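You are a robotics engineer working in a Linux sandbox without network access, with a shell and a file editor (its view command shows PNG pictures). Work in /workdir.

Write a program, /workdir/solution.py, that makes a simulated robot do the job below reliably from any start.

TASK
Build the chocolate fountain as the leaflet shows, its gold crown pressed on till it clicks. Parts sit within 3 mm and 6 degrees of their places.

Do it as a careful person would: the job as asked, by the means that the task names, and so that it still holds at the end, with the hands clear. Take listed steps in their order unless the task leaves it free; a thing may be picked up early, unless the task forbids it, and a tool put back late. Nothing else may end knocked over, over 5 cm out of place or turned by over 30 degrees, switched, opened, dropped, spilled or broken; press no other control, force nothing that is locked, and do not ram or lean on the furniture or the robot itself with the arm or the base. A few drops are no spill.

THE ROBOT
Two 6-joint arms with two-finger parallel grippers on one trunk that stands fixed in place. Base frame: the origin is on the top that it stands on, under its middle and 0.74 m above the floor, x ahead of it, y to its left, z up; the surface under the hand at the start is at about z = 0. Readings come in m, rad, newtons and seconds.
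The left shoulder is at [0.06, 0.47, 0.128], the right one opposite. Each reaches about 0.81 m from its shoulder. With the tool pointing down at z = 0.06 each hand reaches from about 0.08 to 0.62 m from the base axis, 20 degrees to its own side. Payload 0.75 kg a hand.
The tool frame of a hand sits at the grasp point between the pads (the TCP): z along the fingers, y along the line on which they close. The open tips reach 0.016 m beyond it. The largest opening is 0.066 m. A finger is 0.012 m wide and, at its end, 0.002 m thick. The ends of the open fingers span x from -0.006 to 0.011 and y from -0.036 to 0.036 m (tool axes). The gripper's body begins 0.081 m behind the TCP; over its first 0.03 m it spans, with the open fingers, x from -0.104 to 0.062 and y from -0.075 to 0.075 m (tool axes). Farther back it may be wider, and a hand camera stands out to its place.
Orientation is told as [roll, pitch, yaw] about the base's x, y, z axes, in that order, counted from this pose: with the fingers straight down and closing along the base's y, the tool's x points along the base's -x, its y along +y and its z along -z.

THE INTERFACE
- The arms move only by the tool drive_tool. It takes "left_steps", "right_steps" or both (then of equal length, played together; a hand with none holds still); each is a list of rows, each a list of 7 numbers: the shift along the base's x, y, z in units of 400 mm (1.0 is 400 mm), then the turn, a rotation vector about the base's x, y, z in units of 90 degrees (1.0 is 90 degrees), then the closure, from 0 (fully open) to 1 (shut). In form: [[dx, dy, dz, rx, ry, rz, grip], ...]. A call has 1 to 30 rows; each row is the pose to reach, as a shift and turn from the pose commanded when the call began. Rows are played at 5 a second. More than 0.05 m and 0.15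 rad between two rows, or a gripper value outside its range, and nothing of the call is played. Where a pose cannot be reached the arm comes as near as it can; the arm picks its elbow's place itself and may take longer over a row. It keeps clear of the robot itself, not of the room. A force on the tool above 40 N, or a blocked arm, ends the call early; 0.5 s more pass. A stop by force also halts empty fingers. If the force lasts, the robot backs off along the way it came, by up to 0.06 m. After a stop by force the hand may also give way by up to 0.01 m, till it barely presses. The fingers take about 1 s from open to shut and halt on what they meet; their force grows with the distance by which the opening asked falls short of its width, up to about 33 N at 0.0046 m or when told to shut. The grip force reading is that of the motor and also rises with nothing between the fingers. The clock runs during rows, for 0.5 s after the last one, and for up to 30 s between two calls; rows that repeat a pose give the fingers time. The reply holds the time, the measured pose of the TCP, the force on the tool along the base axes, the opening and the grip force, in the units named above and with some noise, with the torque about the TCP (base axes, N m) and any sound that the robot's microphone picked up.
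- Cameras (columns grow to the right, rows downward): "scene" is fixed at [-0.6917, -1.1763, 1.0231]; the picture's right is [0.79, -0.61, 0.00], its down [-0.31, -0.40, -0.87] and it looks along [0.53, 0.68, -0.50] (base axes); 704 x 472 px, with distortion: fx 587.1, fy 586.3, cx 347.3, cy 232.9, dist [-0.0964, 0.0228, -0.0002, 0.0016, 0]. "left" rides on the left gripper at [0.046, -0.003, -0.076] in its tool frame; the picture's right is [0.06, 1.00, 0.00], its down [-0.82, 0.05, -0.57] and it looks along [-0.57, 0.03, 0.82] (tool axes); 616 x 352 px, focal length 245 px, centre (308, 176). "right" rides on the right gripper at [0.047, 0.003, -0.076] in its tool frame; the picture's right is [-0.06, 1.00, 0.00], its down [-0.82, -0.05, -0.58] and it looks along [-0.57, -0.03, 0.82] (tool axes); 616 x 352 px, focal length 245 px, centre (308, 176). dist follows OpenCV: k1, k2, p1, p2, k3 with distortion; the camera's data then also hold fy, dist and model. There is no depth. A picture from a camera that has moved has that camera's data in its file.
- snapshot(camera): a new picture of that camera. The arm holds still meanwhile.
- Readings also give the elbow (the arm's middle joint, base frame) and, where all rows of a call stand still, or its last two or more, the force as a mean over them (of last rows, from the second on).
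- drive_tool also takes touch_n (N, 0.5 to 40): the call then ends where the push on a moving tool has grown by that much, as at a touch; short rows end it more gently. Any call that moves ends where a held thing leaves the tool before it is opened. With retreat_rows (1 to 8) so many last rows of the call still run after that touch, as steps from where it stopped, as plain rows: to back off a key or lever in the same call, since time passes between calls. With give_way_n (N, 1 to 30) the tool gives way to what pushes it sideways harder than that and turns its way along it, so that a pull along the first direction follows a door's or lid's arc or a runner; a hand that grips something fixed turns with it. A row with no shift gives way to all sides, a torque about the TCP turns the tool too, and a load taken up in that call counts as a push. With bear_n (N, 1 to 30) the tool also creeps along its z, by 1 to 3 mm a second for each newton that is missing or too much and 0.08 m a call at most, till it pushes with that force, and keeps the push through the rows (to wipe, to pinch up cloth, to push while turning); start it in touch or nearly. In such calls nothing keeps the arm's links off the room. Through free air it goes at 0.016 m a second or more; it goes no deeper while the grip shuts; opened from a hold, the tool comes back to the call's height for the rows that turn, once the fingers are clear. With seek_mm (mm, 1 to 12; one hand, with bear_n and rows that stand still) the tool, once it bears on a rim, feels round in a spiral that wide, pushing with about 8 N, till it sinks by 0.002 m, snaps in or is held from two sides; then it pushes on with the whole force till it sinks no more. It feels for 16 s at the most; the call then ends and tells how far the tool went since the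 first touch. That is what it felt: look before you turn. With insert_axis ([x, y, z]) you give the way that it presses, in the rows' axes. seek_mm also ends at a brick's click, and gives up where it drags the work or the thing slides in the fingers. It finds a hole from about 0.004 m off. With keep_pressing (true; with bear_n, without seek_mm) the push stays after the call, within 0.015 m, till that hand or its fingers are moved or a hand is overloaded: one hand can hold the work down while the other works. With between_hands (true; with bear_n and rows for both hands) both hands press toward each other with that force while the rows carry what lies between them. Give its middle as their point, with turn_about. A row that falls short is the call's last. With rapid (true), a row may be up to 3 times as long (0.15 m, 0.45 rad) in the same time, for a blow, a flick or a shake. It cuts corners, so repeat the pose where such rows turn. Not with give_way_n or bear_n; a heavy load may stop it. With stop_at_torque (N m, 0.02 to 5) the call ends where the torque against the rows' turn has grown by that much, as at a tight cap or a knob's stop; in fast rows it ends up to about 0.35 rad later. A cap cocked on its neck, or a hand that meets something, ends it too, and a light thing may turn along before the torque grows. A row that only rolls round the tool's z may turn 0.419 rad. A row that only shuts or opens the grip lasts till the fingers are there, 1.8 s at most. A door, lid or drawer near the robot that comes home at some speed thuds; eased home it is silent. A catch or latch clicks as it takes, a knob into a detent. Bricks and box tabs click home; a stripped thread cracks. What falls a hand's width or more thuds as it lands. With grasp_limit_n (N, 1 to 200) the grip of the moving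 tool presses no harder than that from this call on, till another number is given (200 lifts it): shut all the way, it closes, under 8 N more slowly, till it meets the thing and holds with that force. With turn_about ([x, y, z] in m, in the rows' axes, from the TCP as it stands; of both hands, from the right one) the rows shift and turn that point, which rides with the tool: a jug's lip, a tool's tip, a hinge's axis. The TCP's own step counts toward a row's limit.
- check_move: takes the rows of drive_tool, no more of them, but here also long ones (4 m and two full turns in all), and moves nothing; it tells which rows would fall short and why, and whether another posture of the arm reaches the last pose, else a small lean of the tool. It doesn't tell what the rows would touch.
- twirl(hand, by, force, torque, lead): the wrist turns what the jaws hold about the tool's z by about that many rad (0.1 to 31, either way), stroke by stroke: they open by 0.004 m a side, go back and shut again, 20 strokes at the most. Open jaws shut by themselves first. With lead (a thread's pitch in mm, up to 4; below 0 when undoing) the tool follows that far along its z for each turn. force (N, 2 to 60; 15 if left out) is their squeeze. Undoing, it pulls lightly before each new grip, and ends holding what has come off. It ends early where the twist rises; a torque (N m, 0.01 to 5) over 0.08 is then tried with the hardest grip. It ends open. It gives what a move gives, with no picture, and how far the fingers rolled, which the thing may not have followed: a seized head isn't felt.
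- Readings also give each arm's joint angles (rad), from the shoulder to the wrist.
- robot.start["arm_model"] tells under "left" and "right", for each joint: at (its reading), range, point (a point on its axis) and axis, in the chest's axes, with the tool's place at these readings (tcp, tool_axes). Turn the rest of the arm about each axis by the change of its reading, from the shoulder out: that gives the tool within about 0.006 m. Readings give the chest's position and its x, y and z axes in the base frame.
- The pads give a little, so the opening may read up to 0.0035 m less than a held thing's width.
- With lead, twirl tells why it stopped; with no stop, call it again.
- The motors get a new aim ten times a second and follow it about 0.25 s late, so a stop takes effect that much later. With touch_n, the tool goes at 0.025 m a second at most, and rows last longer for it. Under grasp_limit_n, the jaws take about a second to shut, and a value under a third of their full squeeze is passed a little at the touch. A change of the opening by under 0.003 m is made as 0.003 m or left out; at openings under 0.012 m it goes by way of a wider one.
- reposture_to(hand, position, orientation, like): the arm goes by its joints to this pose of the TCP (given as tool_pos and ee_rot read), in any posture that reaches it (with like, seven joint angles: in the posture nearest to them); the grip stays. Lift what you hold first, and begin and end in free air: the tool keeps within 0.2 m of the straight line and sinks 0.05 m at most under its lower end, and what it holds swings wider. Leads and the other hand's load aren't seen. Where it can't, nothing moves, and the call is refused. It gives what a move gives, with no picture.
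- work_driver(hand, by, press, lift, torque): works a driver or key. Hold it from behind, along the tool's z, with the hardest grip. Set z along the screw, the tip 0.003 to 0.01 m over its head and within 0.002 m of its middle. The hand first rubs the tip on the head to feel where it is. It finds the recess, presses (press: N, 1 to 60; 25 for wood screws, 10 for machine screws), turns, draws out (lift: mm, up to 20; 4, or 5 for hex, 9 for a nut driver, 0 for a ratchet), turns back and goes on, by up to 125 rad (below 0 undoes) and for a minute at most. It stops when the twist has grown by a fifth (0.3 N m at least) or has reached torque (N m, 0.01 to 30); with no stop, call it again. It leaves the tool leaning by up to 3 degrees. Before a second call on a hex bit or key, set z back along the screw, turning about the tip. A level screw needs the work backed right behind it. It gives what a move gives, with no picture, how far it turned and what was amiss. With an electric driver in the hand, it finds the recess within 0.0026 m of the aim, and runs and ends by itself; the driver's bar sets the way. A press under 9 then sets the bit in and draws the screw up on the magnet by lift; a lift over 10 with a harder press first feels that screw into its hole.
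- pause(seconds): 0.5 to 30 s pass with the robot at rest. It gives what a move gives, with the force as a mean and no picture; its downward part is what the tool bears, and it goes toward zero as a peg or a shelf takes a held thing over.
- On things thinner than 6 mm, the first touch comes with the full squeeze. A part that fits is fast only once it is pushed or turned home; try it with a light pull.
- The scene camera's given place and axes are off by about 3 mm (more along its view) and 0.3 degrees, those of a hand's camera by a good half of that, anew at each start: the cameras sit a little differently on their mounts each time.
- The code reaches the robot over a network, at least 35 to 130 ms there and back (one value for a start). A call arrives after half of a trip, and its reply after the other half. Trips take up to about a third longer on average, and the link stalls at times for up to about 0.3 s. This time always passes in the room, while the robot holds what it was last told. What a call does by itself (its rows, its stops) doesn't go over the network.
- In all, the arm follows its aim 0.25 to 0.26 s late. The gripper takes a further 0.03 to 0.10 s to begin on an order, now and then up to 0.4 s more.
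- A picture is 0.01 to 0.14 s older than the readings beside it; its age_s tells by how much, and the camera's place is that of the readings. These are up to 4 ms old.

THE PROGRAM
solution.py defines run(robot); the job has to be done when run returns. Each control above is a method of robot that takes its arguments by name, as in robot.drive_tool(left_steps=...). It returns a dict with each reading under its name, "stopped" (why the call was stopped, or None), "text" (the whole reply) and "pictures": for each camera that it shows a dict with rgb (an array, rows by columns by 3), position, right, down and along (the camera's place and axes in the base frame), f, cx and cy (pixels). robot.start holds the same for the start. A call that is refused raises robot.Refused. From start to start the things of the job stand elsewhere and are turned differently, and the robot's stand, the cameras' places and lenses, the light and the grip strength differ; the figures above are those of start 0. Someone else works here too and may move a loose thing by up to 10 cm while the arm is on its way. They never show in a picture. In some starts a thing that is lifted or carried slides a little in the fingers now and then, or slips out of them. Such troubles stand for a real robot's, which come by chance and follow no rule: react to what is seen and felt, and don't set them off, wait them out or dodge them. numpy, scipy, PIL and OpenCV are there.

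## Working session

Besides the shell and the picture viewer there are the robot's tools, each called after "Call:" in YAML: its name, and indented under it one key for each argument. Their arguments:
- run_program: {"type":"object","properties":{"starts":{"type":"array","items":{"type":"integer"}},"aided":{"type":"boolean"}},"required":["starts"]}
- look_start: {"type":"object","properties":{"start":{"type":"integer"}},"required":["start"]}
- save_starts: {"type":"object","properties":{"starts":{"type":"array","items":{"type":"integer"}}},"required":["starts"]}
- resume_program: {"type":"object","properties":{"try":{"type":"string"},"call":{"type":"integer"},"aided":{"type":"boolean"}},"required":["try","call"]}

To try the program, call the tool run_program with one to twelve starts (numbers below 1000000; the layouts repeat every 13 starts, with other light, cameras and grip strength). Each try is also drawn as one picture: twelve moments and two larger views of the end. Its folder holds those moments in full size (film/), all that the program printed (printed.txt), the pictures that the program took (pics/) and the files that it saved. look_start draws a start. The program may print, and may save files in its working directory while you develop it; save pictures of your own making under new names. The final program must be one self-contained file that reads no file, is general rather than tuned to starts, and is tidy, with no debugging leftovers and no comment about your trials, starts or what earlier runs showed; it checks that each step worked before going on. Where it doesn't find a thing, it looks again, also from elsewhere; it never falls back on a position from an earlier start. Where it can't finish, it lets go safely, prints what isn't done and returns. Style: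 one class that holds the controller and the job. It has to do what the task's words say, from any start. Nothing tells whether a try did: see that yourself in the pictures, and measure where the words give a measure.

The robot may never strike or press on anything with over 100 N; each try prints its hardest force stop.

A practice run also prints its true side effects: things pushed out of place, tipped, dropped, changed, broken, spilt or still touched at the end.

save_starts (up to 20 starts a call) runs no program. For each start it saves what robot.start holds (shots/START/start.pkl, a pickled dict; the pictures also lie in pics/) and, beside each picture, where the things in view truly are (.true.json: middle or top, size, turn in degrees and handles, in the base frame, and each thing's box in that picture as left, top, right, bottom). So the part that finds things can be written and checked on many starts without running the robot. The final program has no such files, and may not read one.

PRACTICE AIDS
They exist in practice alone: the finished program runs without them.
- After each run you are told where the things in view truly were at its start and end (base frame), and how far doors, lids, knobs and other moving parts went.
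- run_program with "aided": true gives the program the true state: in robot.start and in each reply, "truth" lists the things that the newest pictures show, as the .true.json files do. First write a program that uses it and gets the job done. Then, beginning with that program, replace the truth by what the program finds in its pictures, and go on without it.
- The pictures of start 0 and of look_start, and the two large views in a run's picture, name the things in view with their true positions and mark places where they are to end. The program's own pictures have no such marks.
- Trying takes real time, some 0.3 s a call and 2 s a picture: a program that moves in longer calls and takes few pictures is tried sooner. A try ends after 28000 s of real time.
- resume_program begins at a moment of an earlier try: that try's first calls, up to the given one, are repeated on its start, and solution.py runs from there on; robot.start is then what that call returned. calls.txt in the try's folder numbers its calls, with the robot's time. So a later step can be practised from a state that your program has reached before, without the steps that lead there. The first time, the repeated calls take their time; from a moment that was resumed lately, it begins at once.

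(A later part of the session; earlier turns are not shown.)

View /workdir/tmp/s.png

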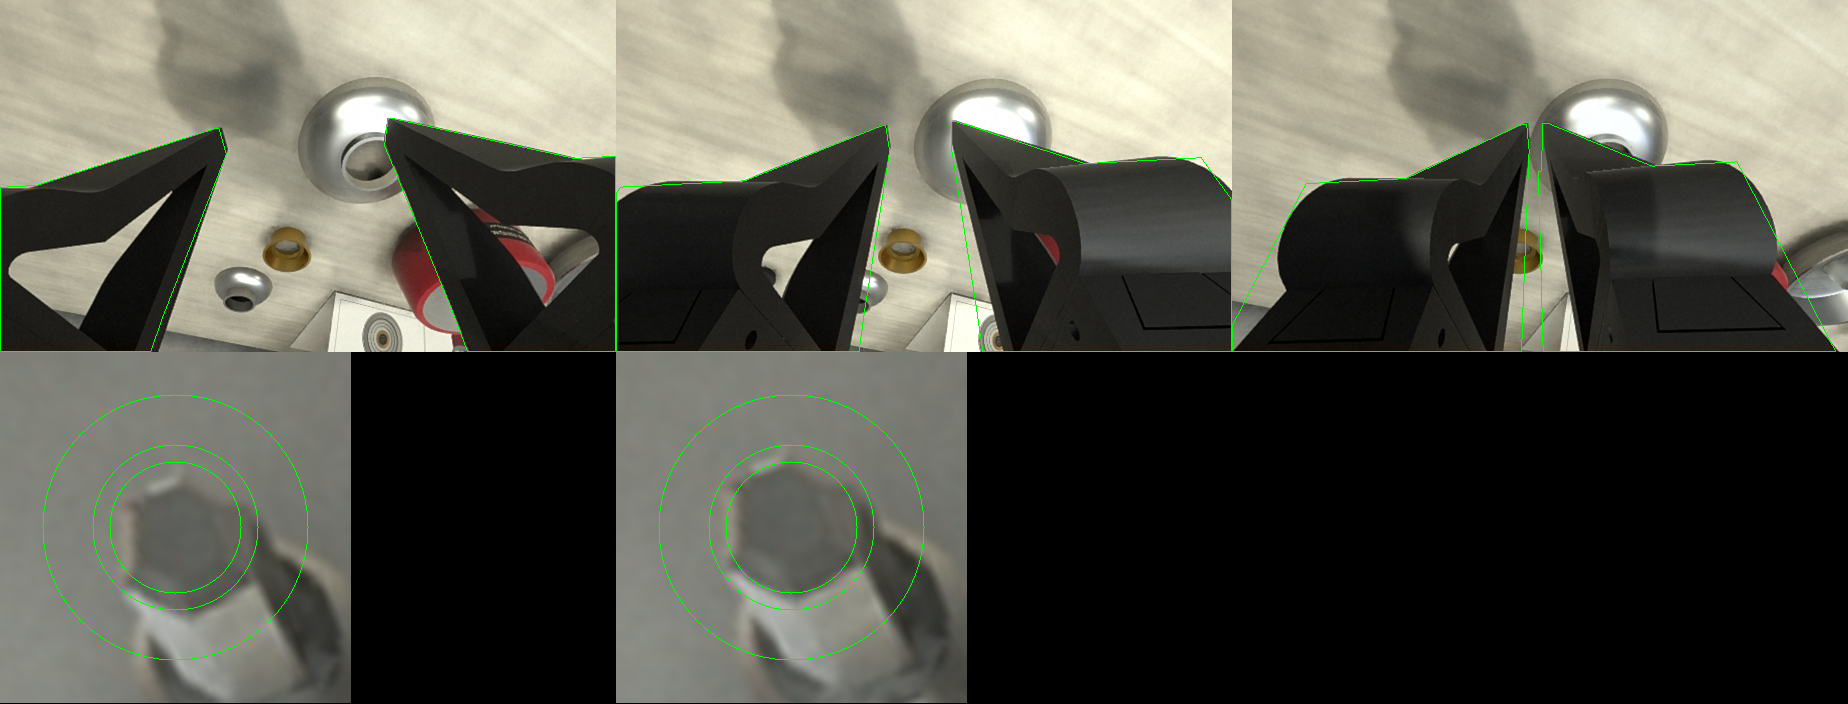

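```bash
cd /workdir; ls; ls dev tmp runs; wc -l dev/*.py; cat dev/kin.py
```

```text
dev
pics
runs
shots
solution.py
start0
tmp
dev:
ba.py
base.py
col.py
crop.py
e1.py
e2.py
e3.py
e4.py
e5.py
e6.py
e7.py
kin.py
shapes.json
shapes.py
sheet.py
vis.py

runs:
002_start1
003_start0
004_start0
005_start0
006_start7
006_start8
007_start10
008_start7
009_start7
010_start7
011_start7

tmp:
b1.py
b2.py
b3.py
b4.py
b5.py
b6.py
f1.py
fm.py
fr.py
k.py
mask_006_start7_left.npy
mask_006_start7_right.npy
mask_006_start8_left.npy
mask_006_start8_right.npy
ov.py
ov0.png
ov1.png
s.png
s1.png
truecams.pkl
   58 dev/ba.py
   35 dev/base.py
   41 dev/col.py
   12 dev/crop.py
   12 dev/e1.py
   30 dev/e2.py
   19 dev/e3.py
   20 dev/e4.py
   21 dev/e5.py
   13 dev/e6.py
   17 dev/e7.py
   94 dev/kin.py
   30 dev/shapes.py
   20 dev/sheet.py
  116 dev/vis.py
  538 total
import numpy as np, cv2, pickle, time, os, sys
from scipy.spatial.transform import Rotation as Rot
np.set_printoptions(precision=4,suppress=True,linewidth=200)
R0=np.diag([-1.,1,-1])
def Rz(a): c,s=np.cos(a),np.sin(a); return np.array([[c,-s,0],[s,c,0],[0,0,1.]])
def Ry(a): c,s=np.cos(a),np.sin(a); return np.array([[c,0,s],[0,1.,0],[-s,0,c]])
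def rpy2R(r): return Rot.from_euler('xyz',r).as_matrix()@R0
def rv(R): return Rot.from_matrix(R).as_rotvec()
def ex(w): return cv2.Rodrigues(np.asarray(w,float))[0]
def att(yaw,tilt,flip=False):
    R=Rz(yaw)@Ry(-tilt)@R0
    return R@Rz(np.pi) if flip else R
LO=np.array([-3.054,-1.815,0.035,-3.054,-1.833,-3.054]);HI=np.array([3.054,1.222,3.107,3.054,2.199,3.054])
UP=np.array([0.0595,0,0.3])
class Kin:
    def __init__(s,h):
        s.h=h; s.sg=-1 if h=='left' else 1; s.S=np.array([0.06,-0.47*s.sg,0.128])
    def chain(s,q):
        g=s.sg; A=Rz(g*q[0]); B=A@Ry(q[1]); e=s.S+B@UP; C=B@Ry(q[2]); w=e+C[:,2]*0.3
        D=C@Rz(g*q[3]); E=D@Ry(q[4]); R=E@Rz(g*q[5]); p=w+R[:,2]*0.1998
        ax=np.array([[0,0,g],A[:,1],A[:,1],g*C[:,2],D[:,1],g*R[:,2]]); pt=np.array([s.S,s.S,e,w,w,w])
        return p,R,ax,pt
    def fk(s,q): return s.chain(q)[:2]
    def jac(s,q):
        p,R,ax,pt=s.chain(q); return np.vstack([np.cross(ax,p-pt).T,ax.T])
    def ik(s,p,R,near=None,margin=0.0):
        g=s.sg; w=p-R[:,2]*0.1998-s.S; a=np.arctan2(w[1],w[0]); r=np.hypot(w[0],w[1]); L1=np.hypot(UP[0],UP[2]); b=np.arctan2(UP[0],UP[2])
        c=(w@w-L1*L1-0.09)/(2*L1*0.3)
        if abs(c)>1: return None
        e=np.arccos(c); q1=np.arctan2(r,w[2])-np.arctan2(0.3*np.sin(e),L1+0.3*c)-b; q2=e+b
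        M=(Rz(a)@Ry(q1+q2)).T@R
        t=np.arccos(np.clip(M[2,2],-1,1)); u=np.arctan2(M[1,2],M[0,2]); v=np.arctan2(M[2,1],-M[2,0])
        wrap=lambda x:(x+np.pi)%(2*np.pi)-np.pi
        out=[np.array([g*a,q1,q2,g*wrap(u+k*np.pi),t*(1-2*k),g*wrap(v+k*np.pi)]) for k in (0,1)]
        out=[q for q in out if np.all(q>LO+margin) and np.all(q<HI-margin)]
        if not out: return None
        return min(out,key=lambda q:np.abs(q-near).sum() if near is not None else abs(q[3]))
class Dev:
    def __init__(s,robot):
        s.robot=robot; s.last=robot.start; s.log=[]; s.rec=[]
        s.k={h:Kin(h) for h in ('left','right')}
        s.qc={h:s.q(h) for h in s.k}; s.grip={h:0. for h in s.k}
        s.T={}; s.truth(robot.start)
    def truth(s,r):
        for t in r.get('truth',[]): s.T[t['name']]=t
    def pose(s,h): return np.array(s.last[h+'_tool_pos'],float), rpy2R(s.last[h+'_ee_rot'])
    def q(s,h):
        q=np.delete(np.array(s.last[h+'_joint angles'],float),2)
        p,R=s.pose(h); k=s.k[h]
        q2=k.ik(p,R,q,-0.05)
        return q2 if q2 is not None and np.abs(q2-q).max()<0.02 else q
    def play(s,h,qs,hold=0,**kw):
        k=s.k[h]; path=[]; q0=s.qc[h]
        for q in qs:
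            n=1
            while True:
                seg=[q0+(q-q0)*i/n for i in range(n+1)]; P=[k.fk(x) for x in seg]
                if all(np.linalg.norm(a[0]-b[0])<0.045 and np.linalg.norm(rv(a[1]@b[1].T))<0.14 for a,b in zip(P,P[1:])) and np.abs(q-q0).max()/n<0.2: break
                n+=1
            path+=seg[1:]; q0=q
        path+=[path[-1]]*hold
        for i in range(0,len(path),30):
            p0,Rc=k.fk(s.qc[h]); rows=[]
            for q in path[i:i+30]:
                p,R=k.fk(q); rows.append([float(x) for x in (*((p-p0)/0.4),*(rv(R@Rc.T)/(np.pi/2)),s.grip[h])])
            qb=s.q(h); qcb=s.qc[h]
            s.last=s.robot.drive_tool(**{h+'_steps':rows},**kw); s.qc[h]=path[i:i+30][-1]
            s.rec.append(dict(h=h,path=np.array(path[i:i+30]),qb=qb,qcb=qcb,qc=s.qc[h],q=s.q(h),F=np.r_[s.last[h+'_ft_force'],s.last[h+'_moment']],t=s.last['time_s']))
            extra=[l for l in s.last['text'].split('\n') if not l.startswith(('left_','right_','chest','time_s')) and 'joints allow' not in l]
            if extra: print('   !',h,extra)
        return s.last
    def go(s,h,p,R,**kw):
        q=s.k[h].ik(np.array(p,float),R,s.qc[h],0.03)
        if q is None: print('no ik',h,p); return None
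        return s.play(h,[q],**kw)
    def line(s,h,p,R=None,step=0.02,**kw):
        k=s.k[h]; p0,Rc=k.fk(s.qc[h]); R=Rc if R is None else R; w=rv(R@Rc.T); p=np.array(p,float)
        n=int(max(1,np.ceil(np.linalg.norm(p-p0)/step),np.ceil(np.linalg.norm(w)/0.12))); qs=[]; q=s.qc[h]
        for i in range(1,n+1):
            q=k.ik(p0+(p-p0)*i/n,ex(w*i/n)@Rc,q)
            if q is None: print('no ik line',h,p); return None
            qs.append(q)
        return s.play(h,qs,**kw)
    def setgrip(s,h,g,**kw):
        s.grip[h]=g; return s.play(h,[s.qc[h]],**kw)
    def snap(s,cam,tag=''):
        r=s.robot.snapshot(camera=cam); s.truth(r)
        s.log.append(dict(tag=tag,cam=cam,pic=r['pictures'][cam],last={k:v for k,v in s.last.items() if k not in('pictures','truth')},truth=r.get('truth'),qc=dict(s.qc),q={h:s.q(h) for h in s.k}))
        return r
    def save(s):
        pickle.dump(s.log,open('log.pkl','wb')); pickle.dump(s.rec,open('rec.pkl','wb'))
    def campose(s,tgt,dist,yaw,tilt,off=0.4,flip=False):
        R=att(yaw,tilt,flip); ray=np.array([-0.57,0,0.82])-off*np.array([-0.82,0,-0.57]); ray/=np.linalg.norm(ray)
        return np.array(tgt)-R@(np.array([0.046,0,-0.076])+ray*dist),R
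```

```bash
cd /workdir; cat dev/vis.py; cat dev/shapes.py; cat dev/shapes.json; cat dev/col.py
```

```text
from kin import *
from scipy.ndimage import map_coordinates
class View:
    def __init__(s,pic,mask=None):
        s.rgb=pic['rgb']; s.R=Rot.from_matrix(np.array([pic['right'],pic['down'],pic['along']]).T).as_matrix(); s.c=np.array(pic['position'],float)
        s.f=pic['f']; s.cx=pic['cx']-0.5; s.cy=pic['cy']-0.5
        s.img=cv2.GaussianBlur(s.rgb.astype(np.float32),(0,0),0.6); s.H,s.W=s.rgb.shape[:2]
        s.ok=np.ones((s.H,s.W),bool) if mask is None else ~mask
        s.ok[:3]=s.ok[-3:]=False; s.ok[:,:3]=s.ok[:,-3:]=False
        gx=cv2.Sobel(s.img,cv2.CV_32F,1,0)/8; gy=cv2.Sobel(s.img,cv2.CV_32F,0,1)/8
        xx=(gx*gx).mean(2); yy=(gy*gy).mean(2); xy=(gx*gy).mean(2); n=xx+yy+5.**2
        s.AB=np.dstack([(xx-yy)/n,2*xy/n])*s.ok[...,None]
    def proj(s,X):
        Y=(X-s.c)@s.R; z=np.maximum(Y[...,2:],1e-3)
        return Y[...,:2]/z*s.f+[s.cx,s.cy]
    def inside(s,u):
        i=np.round(u).astype(int); g=(i[:,0]>=0)&(i[:,0]<s.W)&(i[:,1]>=0)&(i[:,1]<s.H)
        g[g]=s.ok[i[g,1],i[g,0]]; return g
    def edges(s,u,n,reach,floor=2.5):
        t=np.arange(-reach-1,reach+1.01,0.5); P=(u[:,None]+n[:,None]*t[None,:,None]).astype(np.float32)
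        tg=np.c_[-n[:,1],n[:,0]].astype(np.float32)[:,None]
        I=sum(cv2.remap(s.img,(P+k*tg)[...,0],(P+k*tg)[...,1],cv2.INTER_CUBIC,borderMode=cv2.BORDER_REPLICATE) for k in(-1,0,1))/3
        g=np.sqrt(((I[:,2:]-I[:,:-2])**2).mean(2)); t=t[2:-2]
        a,b,c=g[:,:-2],g[:,1:-1],g[:,2:]
        pk=(b>=a)&(b>c)&(b>floor)
        sc=np.where(pk,b/(b+8)*np.exp(-0.5*(t/(0.8*reach))**2),0); j=sc.argmax(1); i=np.arange(len(u))
        a,b,c=a[i,j],b[i,j],c[i,j]
        d=t[j]+0.25*(a-c)/np.minimum(a-2*b+c,-1e-6)
        return d,np.where(pk[i,j],b*b/(b*b+6.**2),0)
def fingermask(rgb):
    d=(cv2.GaussianBlur(rgb.max(2),(0,0),1)<75).astype(np.uint8)
    return d
class Lathe:
    """profile rows: r, z (mm), flag: 1 crease circle, 0 smooth"""
    def __init__(s,prof):
        s.set(prof)
    def set(s,prof):
        a=np.array(prof,float); s.r=a[:,0]*1e-3; s.z=a[:,1]*1e-3; s.flag=a[:,2]
        dr=np.diff(s.r); dz=np.diff(s.z); L=np.hypot(dr,dz); s.L=L; s.nr=dz/L; s.nz=-dr/L
    def points(s,c,step):
        """c: camera in part frame. returns params (vertex index, fraction, angle, kind)"""
        rho=np.hypot(c[0],c[1]); pc=np.arctan2(c[1],c[0]); out=[]; n=len(s.r)
        face=lambda j,i,ph: s.nr[j]*(rho*np.cos(ph-pc)-s.r[i])+s.nz[j]*(c[2]-s.z[i])>0
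        for i in range(n):
            if s.r[i]<1e-4 or s.flag[i]<0: continue
            m=max(12,int(2*np.pi*s.r[i]/step)); ph=np.arange(m)*2*np.pi/m
            f0=face((i-1)%(n-1),i,ph); f1=face(i%(n-1),i,ph)
            keep=(f0|f1) if s.flag[i]>0 else f0^f1
            out.append(np.c_[np.full(m,i),np.zeros(m),ph,np.zeros(m)][keep])
        for j in range(n-1):
            if s.nr[j]<0.05 or (s.flag[j]<0 and s.flag[j+1]<0): continue
            k=(s.nr[j]*s.r[j]-s.nz[j]*(c[2]-s.z[j]))/(s.nr[j]*rho+1e-12)
            if abs(k)>=1: continue
            m=max(1,int(s.L[j]/step)); t=(np.arange(m)+0.5)/m
            for sg in(1,-1): out.append(np.c_[np.full(m,j),t,np.full(m,pc+sg*np.arccos(k)),np.ones(m)])
        return np.vstack(out)
    def xyz(s,P):
        i=P[:,0].astype(int); j=np.minimum(i+1,len(s.r)-1); t=P[:,1]; co,si=np.cos(P[:,2]),np.sin(P[:,2])
        r=s.r[i]*(1-t)+s.r[j]*t; z=s.z[i]*(1-t)+s.z[j]*t
        dr=s.r[j]-s.r[i]; T=np.where(P[:,3:4]>0,np.c_[dr*co,dr*si,s.z[j]-s.z[i]],np.c_[-si,co,0*si])
        return np.c_[r*co,r*si,z],T/np.linalg.norm(T,axis=1,keepdims=True)
    def hides(s,X,c,eps=0.0012,shrink=0.00025):
        D=c-X; L=np.linalg.norm(D,axis=1,keepdims=True); D=D/L; hit=np.zeros(len(X),bool)
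        x,y,z=X.T; dx,dy,dz=D.T; L=L[:,0]
        with np.errstate(all='ignore'):
          for j in range(len(s.r)-1):
            r0,r1=s.r[j:j+2]-shrink*s.nr[j]; z0,z1=s.z[j:j+2]-shrink*s.nz[j]
            if abs(z1-z0)<1e-6:
                t=(z0-z)/dz; r=np.hypot(x+t*dx,y+t*dy); hit|=(t>eps)&(t<L)&(r>min(r0,r1)+shrink)&(r<max(r0,r1)-shrink)
            else:
                b=(r1-r0)/(z1-z0); a=r0+b*(z-z0); A=dx*dx+dy*dy-(b*dz)**2; B=x*dx+y*dy-a*b*dz; C=x*x+y*y-a*a
                q=np.sqrt(B*B-A*C)
                for t in((-B+q)/A,(-B-q)/A):
                    zz=z+t*dz; hit|=(t>eps)&(t<L)&(zz>min(z0,z1))&(zz<max(z0,z1))
        return hit
def sample(v,bodies,k,px=3.0):
    m,p,R=bodies[k]; c=(v.c-p)@R
    P=m.points(c,px*np.linalg.norm(c-[0,0,m.z.mean()])/v.f); X,T=m.xyz(P); W=X@R.T+p
    u=v.proj(W); g=v.inside(u)&((W-v.c)@v.R[:,2]>0.015)
    P,W,T,u=P[g],W[g],T[g],u[g]; g=np.ones(len(P),bool)
    for m2,p2,R2 in bodies: g&=~m2.hides((W-p2)@R2,(v.c-p2)@R2)
    P,W,T,u=P[g],W[g],T[g],u[g]
    t=v.proj(W+1e-4*T@R.T)-u; l=np.linalg.norm(t,axis=1,keepdims=True)+1e-12; t/=l
    return P,W,u,np.c_[-t[:,1],t[:,0]]
def coarse(v,u,n,reach,blur=1.5):
    AB=cv2.GaussianBlur(v.AB,(0,0),blur); AB=cv2.copyMakeBorder(AB,reach,reach,reach,reach,0)
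    i=np.round(u).astype(int); lo=i.min(0); hi=i.max(0); K=np.zeros((hi[1]-lo[1]+1,hi[0]-lo[0]+1,2),np.float32)
    np.add.at(K,(i[:,1]-lo[1],i[:,0]-lo[0]),np.c_[n[:,0]**2-n[:,1]**2,2*n[:,0]*n[:,1]])
    S=cv2.matchTemplate(np.ascontiguousarray(AB[lo[1]:hi[1]+2*reach+1,lo[0]:hi[0]+2*reach+1]).astype(np.float32),K,cv2.TM_CCORR)/len(u)
    y,x=np.unravel_index(S.argmax(),S.shape); return np.array([x-reach,y-reach]),S.max()
def turn_to(v,u0,u1):
    a,b=[v.R@np.r_[(u-[v.cx,v.cy])/v.f,1] for u in(u0,u1)]; a/=np.linalg.norm(a); b/=np.linalg.norm(b)
    v.R=ex(np.cross(b,a))@v.R
def fitcam(v,bodies,reaches=(6,6,4,3,2,1.5,1.5),sp=0.02,sr=0.1):
    c0,Rr=v.c.copy(),v.R.copy()
    for reach in reaches:
        S=[sample(v,bodies,k) for k in range(len(bodies))]; W=np.vstack([x[1] for x in S]); u=np.vstack([x[2] for x in S]); n=np.vstack([x[3] for x in S])
        d,w=v.edges(u,n,reach); tgt=u+n*d[:,None]
        for it in range(4):
            Y=(W-v.c)@v.R; e=((tgt-v.proj(W))*n).sum(1)
            G=(np.c_[n,-(n*Y[:,:2]).sum(1)/Y[:,2]]*v.f/Y[:,2:])@v.R.T
            J=np.c_[-G,np.cross(G,W-v.c)]; ww=w/(1+(e/(0.25*reach))**2)
            Pr=np.diag([1/sp**2]*3+[1/sr**2]*3); x0=np.r_[c0-v.c,rv(Rr@v.R.T)]
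            H=J.T@(J*ww[:,None])+Pr
            x=np.linalg.solve(H,J.T@(ww*e)+Pr@x0); v.c=v.c+x[:3]; v.R=ex(x[3:])@v.R
    v.H6=H
    return (w*(np.abs(e)<0.7)).mean()
def draw(v,bodies,sc=2,flip=True,box=None):
    im=cv2.resize(v.rgb,None,fx=sc,fy=sc,interpolation=cv2.INTER_CUBIC); U=[]
    for k in range(len(bodies)):
        P,W,u,n=sample(v,bodies,k,4.0); U.append(u)
        for a in (u+0.5)*sc-0.5: cv2.circle(im,tuple(int(x) for x in np.round(a*8)),6,(0,255,0),-1,cv2.LINE_AA,3)
    if box is not None:
        U=np.vstack(U); m=((U.min(0)+U.max(0))/2*sc).astype(int); b=box*sc//2
        im=cv2.copyMakeBorder(im,b,b,b,b,0)[m[1]:m[1]+2*b,m[0]:m[0]+2*b]
    return np.ascontiguousarray(im[::-1,::-1]) if flip else im
import numpy as np, json, os
def tier(a):
    R,H,ro,ri,zc=a['R'],a['H'],a['ro'],a['ri'],a['zc']
    dome=[(R+(ro-R)*t,a['z0']+(zc-a['z0'])*(t+a['b']*t*(1-t)+a['b2']*t*(1-t)*(1-2*t)),0) for t in (0.08,0.18,0.3,0.45,0.6,0.8)]
    return [(R-2,0,-1),(R,0,1),(R,a['z0'],0)]+dome+[(ro,zc,1),(ro,H,1),(ri,H,1),(ri,a['zi'],1),(ro,a['zi']-0.1,-1),(R*0.75,zc*0.55,-1),(R-2,0,-1)]
F={
'fountain base':lambda a:[(0,a['z0'],-1),(a['r0'],a['z0'],1),(a['r1'],a['z1'],0),(a['r2'],a['z2'],0),(a['r3'],a['z3'],0),(a['rp'],a['zp'],1),(a['rs'],a['zp'],1),(a['rs'],a['zs'],0),(a['rs']-1.5,a['zs']+1.5,-1),(4.5,a['zs']+1.5,-1),(4.5,115,-1),(0,115,-1),(0,a['z0'],-1)],
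'fountain basin':lambda a:[(a['rh'],0,-1),(a['rb'],0,1),(a['rw'],a['zw'],0),(91,a['zl'],1),(91,35,1),(a['rr'],35,1),(a['rf'],a['zf'],1),(a['rf']-4,a['zg'],-1),(a['rs'],a['zg'],1),(a['rs'],a['zs']-a['ch'],0),(a['rs']-a['ch'],a['zs'],1),(a['rh'],a['zs'],1),(a['rh'],0,-1)],
'fountain column':lambda a:[(a['ri'],0,-1),(a['r0'],0,1),(a['r0'],a['z1'],1),(a['r1'],a['z1'],1),(a['r1'],a['z2'],1),(a['r2'],a['z2'],1),(a['r2'],a['z3'],1),(a['r3'],a['z3'],1),(a['r3'],155,1),(a['ri'],155,1),(a['ri'],0,-1)],
'large fountain tier':tier,'medium fountain tier':tier,'small fountain tier':tier,
'fountain crown':lambda a:[(a['rb']-2,0,-1),(a['rb'],0,1),(a['rb2'],a['z1'],0),(29,26,1),(a['rt'],26,1),(a['rl'],17,0),(a['rl'],a['zl'],1),(a['rh'],a['zl'],1),(a['rh'],a['zl']-3,1),(a['rb']-2,a['zl']-3,-1),(a['rb']-2,0,-1)],
'auger guide':lambda a:[(a['rh'],0,-1),(a['rb'],0,1),(a['rb'],a['z1'],-1),(a['R'],a['z1'],1),(a['R'],a['z2'],1),(a['rk'],a['z2'],0),(a['rk'],34,1),(a['rh'],34,1),(a['rh'],0,-1)],
'auger':lambda a:[(0,0,-1),(a['rb'],0,1),(a['rb'],a['z1'],0),(a['rc'],a['z1']+0.1,-1),(a['rc'],a['z2'],1),(a['rp'],a['z2'],0),(a['rp'],a['z3'],0),(a['rt'],145,0),(0,145,-1),(0,0,-1)],
'auger holder':lambda a:[(0,0,-1),(36,0,1),(36,a['z1'],0),(a['r1'],a['z2'],1),(a['rs'],a['z2'],-1),(a['rs'],20,-1),(0,20,-1),(0,0,-1)],
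}
A={
'fountain base':dict(z0=4,r0=79,r1=79.5,z1=10,r2=72.5,z2=64,r3=68,z3=70,rp=62,zp=72,rs=7.2,zs=101),
'fountain basin':dict(zg=4,rh=7.8,rb=70,rw=88,zw=32,zl=33,rr=86,rf=67,zf=3,rs=14.5,zs=28,ch=1.2),
'fountain column':dict(ri=15.5,r0=26.5,z1=58,r1=24,z2=93,r2=21.5,z3=125,r3=19),
'large fountain tier':dict(R=68,H=34,ro=27.8,ri=24.8,zc=23,z0=1,b=0.7,b2=0,zi=22),
'medium fountain tier':dict(R=55,H=31,ro=25.3,ri=22.3,zc=20,z0=1,b=0.7,b2=0,zi=19),
'small fountain tier':dict(R=43,H=28,ro=22.8,ri=19.8,zc=17,z0=1,b=0.7,b2=0,zi=16),
'fountain crown':dict(rb=23.5,rb2=23.5,z1=16,rt=26.5,rl=21,zl=15,rh=15.5),
'auger guide':dict(rh=3.7,rb=14.8,z1=7,R=18.5,z2=11,rk=9),
'auger':dict(rb=12,z1=18,rc=7,z2=124,rp=3,z3=141,rt=1.5),
'auger holder':dict(z1=6,r1=34.5,z2=8,rs=8),
}
FIX={'large fountain tier':('R','H'),'medium fountain tier':('R','H'),'small fountain tier':('R','H'),'fountain column':('r0',),'auger guide':('R',)}
if os.path.exists('/workdir/dev/shapes.json'):
    for n,a in json.load(open('/workdir/dev/shapes.json')).items(): A[n].update({k:v for k,v in a.items() if k in A[n]})
{"fountain base": {"z0": 4.361288738653102, "r0": 78.36253326882515, "r1": 77.4391792828158, "z1": 26.439831646753145, "r2": 72.90137501511254, "z2": 62.48482187942399, "r3": 69.50901277721752, "z3": 68.90971540711328, "rp": 62.620953017703535, "zp": 69.41824824286444, "rs": 7.963419188022982, "zs": 100.03684860846546}, "fountain basin": {"zg": 3.8155038842491695, "rh": 8.097816776180617, "rb": 69.04526552788576, "rw": 88.37360735270623, "zw": 32.284209757970395, "zl": 32.72992172026838, "rr": 85.39456124997483, "rf": 68.70848579087435, "zf": 6.5146984754693165, "rs": 15.36787777170767, "zs": 29.925022690055183, "ch": 1.7691739606708843}, "fountain column": {"ri": 15.801142401592383, "r0": 26.5, "z1":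 57.72138908877122, "r1": 24.036588833041957, "z2": 92.7072455432581, "r2": 21.566811739957956, "z3": 124.85315254839405, "r3": 19.08456312005789}, "large fountain tier": {"R": 68, "H": 34, "ro": 27.687664540751868, "ri": 24.743920258876855, "zc": 22.77778855796209, "z0": 1.2972256086077238, "b": 1.3328744116825433, "b2": 0.7635605653391989, "zi": 20.440396106621122}, "medium fountain tier": {"R": 55, "H": 31, "ro": 25.014793897920008, "ri": 21.980890249540245, "zc": 19.903798553951667, "z0": 0.8721853120258195, "b": 1.0221234915855675, "b2": -0.10103812588447397, "zi": 17.52560667377213}, "small fountain tier": {"R": 43, "H": 28, "ro": 22.485423232603175, "ri": 19.488735495389705, "zc": 17.35338140031087, "z0": 0.260183760573243, "b": 1.343484588230847, "b2": 0.6410313652042678, "zi": 14.536615725925632}, "fountain crown": {"rb": 23.016396754323818, "rb2": 22.99492667837987, "z1": 16.847492841575445, "rt": 25.911467804084257, "rl": 20.02718791498504, "zl": 15.070748930079459, "rh": 15.926082038737611}, "auger guide": {"rh": 3.4222922624841003, "rb": 14.073062746709644, "z1": 7.680198631215911, "R": 18.5, "z2": 10.723503943441239, "rk": 9.995470064743724}, "auger": {"rb": 13.5, "z1": 17, "rc": 7, "z2": 121.48862369594178, "rp": 3.057733201024463, "z3": 141.44666777576157, "rt": 1.9921512111098942}, "auger holder": {"z1": 6.0146139514011825, "r1": 36.05507856036526, "z2": 6.311743615365771, "rs": 8.0}}def handballs(gap=0.066):
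    B=[]
    for s in(1,-1):
        for t in np.linspace(0,1,6): B.append([0.002,s*(gap/2+0.002+0.017*t),0.011-0.08*t,0.006+0.018*t])
    for x in(-0.08,-0.04,0,0.04):
        for y in((-0.05,0,0.05) if x>-0.06 else (-0.02,0.02)): B.append([x,y,-0.105,0.028])
    B+=[[0.046,0,-0.076,0.018],[-0.07,0,-0.135,0.035],[0,0,-0.14,0.045],[0,0,-0.17,0.045],[0,0,-0.2,0.045]]
    return np.array(B)
HB=handballs()
def balls(k,q):
    p,R,ax,pt=k.chain(q); t=np.linspace(0,1,8)[:,None]
    return np.vstack([np.c_[HB[:,:3]@R.T+p,HB[:,3]],np.c_[pt[2]+(pt[3]-pt[2])*t,np.full(8,0.04)]])
def clearance(d,h,q,skip=()):
    B=balls(d.k[h],q); X=B[:,:3]; D=[X[:,2]]
    for n,t in d.T.items():
        if n in skip: continue
        c=t['centre']
        if n=='fountain leaflet':
            a=X[:,0]-(c[0]-0.1); D.append(np.maximum.reduce([-a*0.89+X[:,2]*0.45,X[:,2]-0.265,np.abs(X[:,1]-c[1])-0.215])); continue
        r=np.hypot(X[:,0]-c[0],X[:,1]-c[1]); 
        for rad,top in ([(t['size'][0]/2,t['foot_top_z'][1])] if n!='fountain base' else [(0.08,0.075),(0.008,0.115)]):
            D.append(np.hypot(np.maximum(r-rad,0),np.maximum(X[:,2]-top,0)))
    D.append(np.maximum(0.54-X[:,1],X[:,2]-0.07)); D.append(np.hypot(X[:,0]+0.02,X[:,1])-0.06); D.append(0.74-X[:,0])
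    D.append(np.hypot(np.maximum(np.hypot(X[:,0]-0.06,np.abs(X[:,1])-0.47)-0.1,0),np.maximum(X[:,2]-0.13,0)))
    return (np.min(D,0)-B[:,3]).min()
def safe(d,h,q,**kw):
    k=d.k[h]; q0=d.qc[h]
    ok=lambda a,b:all(clearance(d,h,a+(b-a)*t)>0.012 for t in np.linspace(0,1,25)[1:])
    if ok(q0,q): return d.play(h,[q],**kw)
    def lift(x,z):
        y=x.copy()
        while k.fk(y)[0][2]<z and y[1]>-1.2: y[1]-=0.03
        return y
    for z in(0.15,0.22,0.3,0.36):
        a,b=lift(q0,z),lift(q,z)
        if ok(q0,a) and ok(a,b) and ok(b,q): return d.play(h,[a,b,q],**kw)
    return None
def sync(d,h,p,R):
    q=d.k[h].ik(np.array(p),R,d.qc[h]); d.play(h,[q])
    d.last=d.robot.reposture_to(hand=h,position=[float(x) for x in p],orientation=[float(x) for x in Rot.from_matrix(R@R0).as_euler('xyz')],like=[float(x) for x in np.insert(q,2,0)])
    d.qc[h]=q
```

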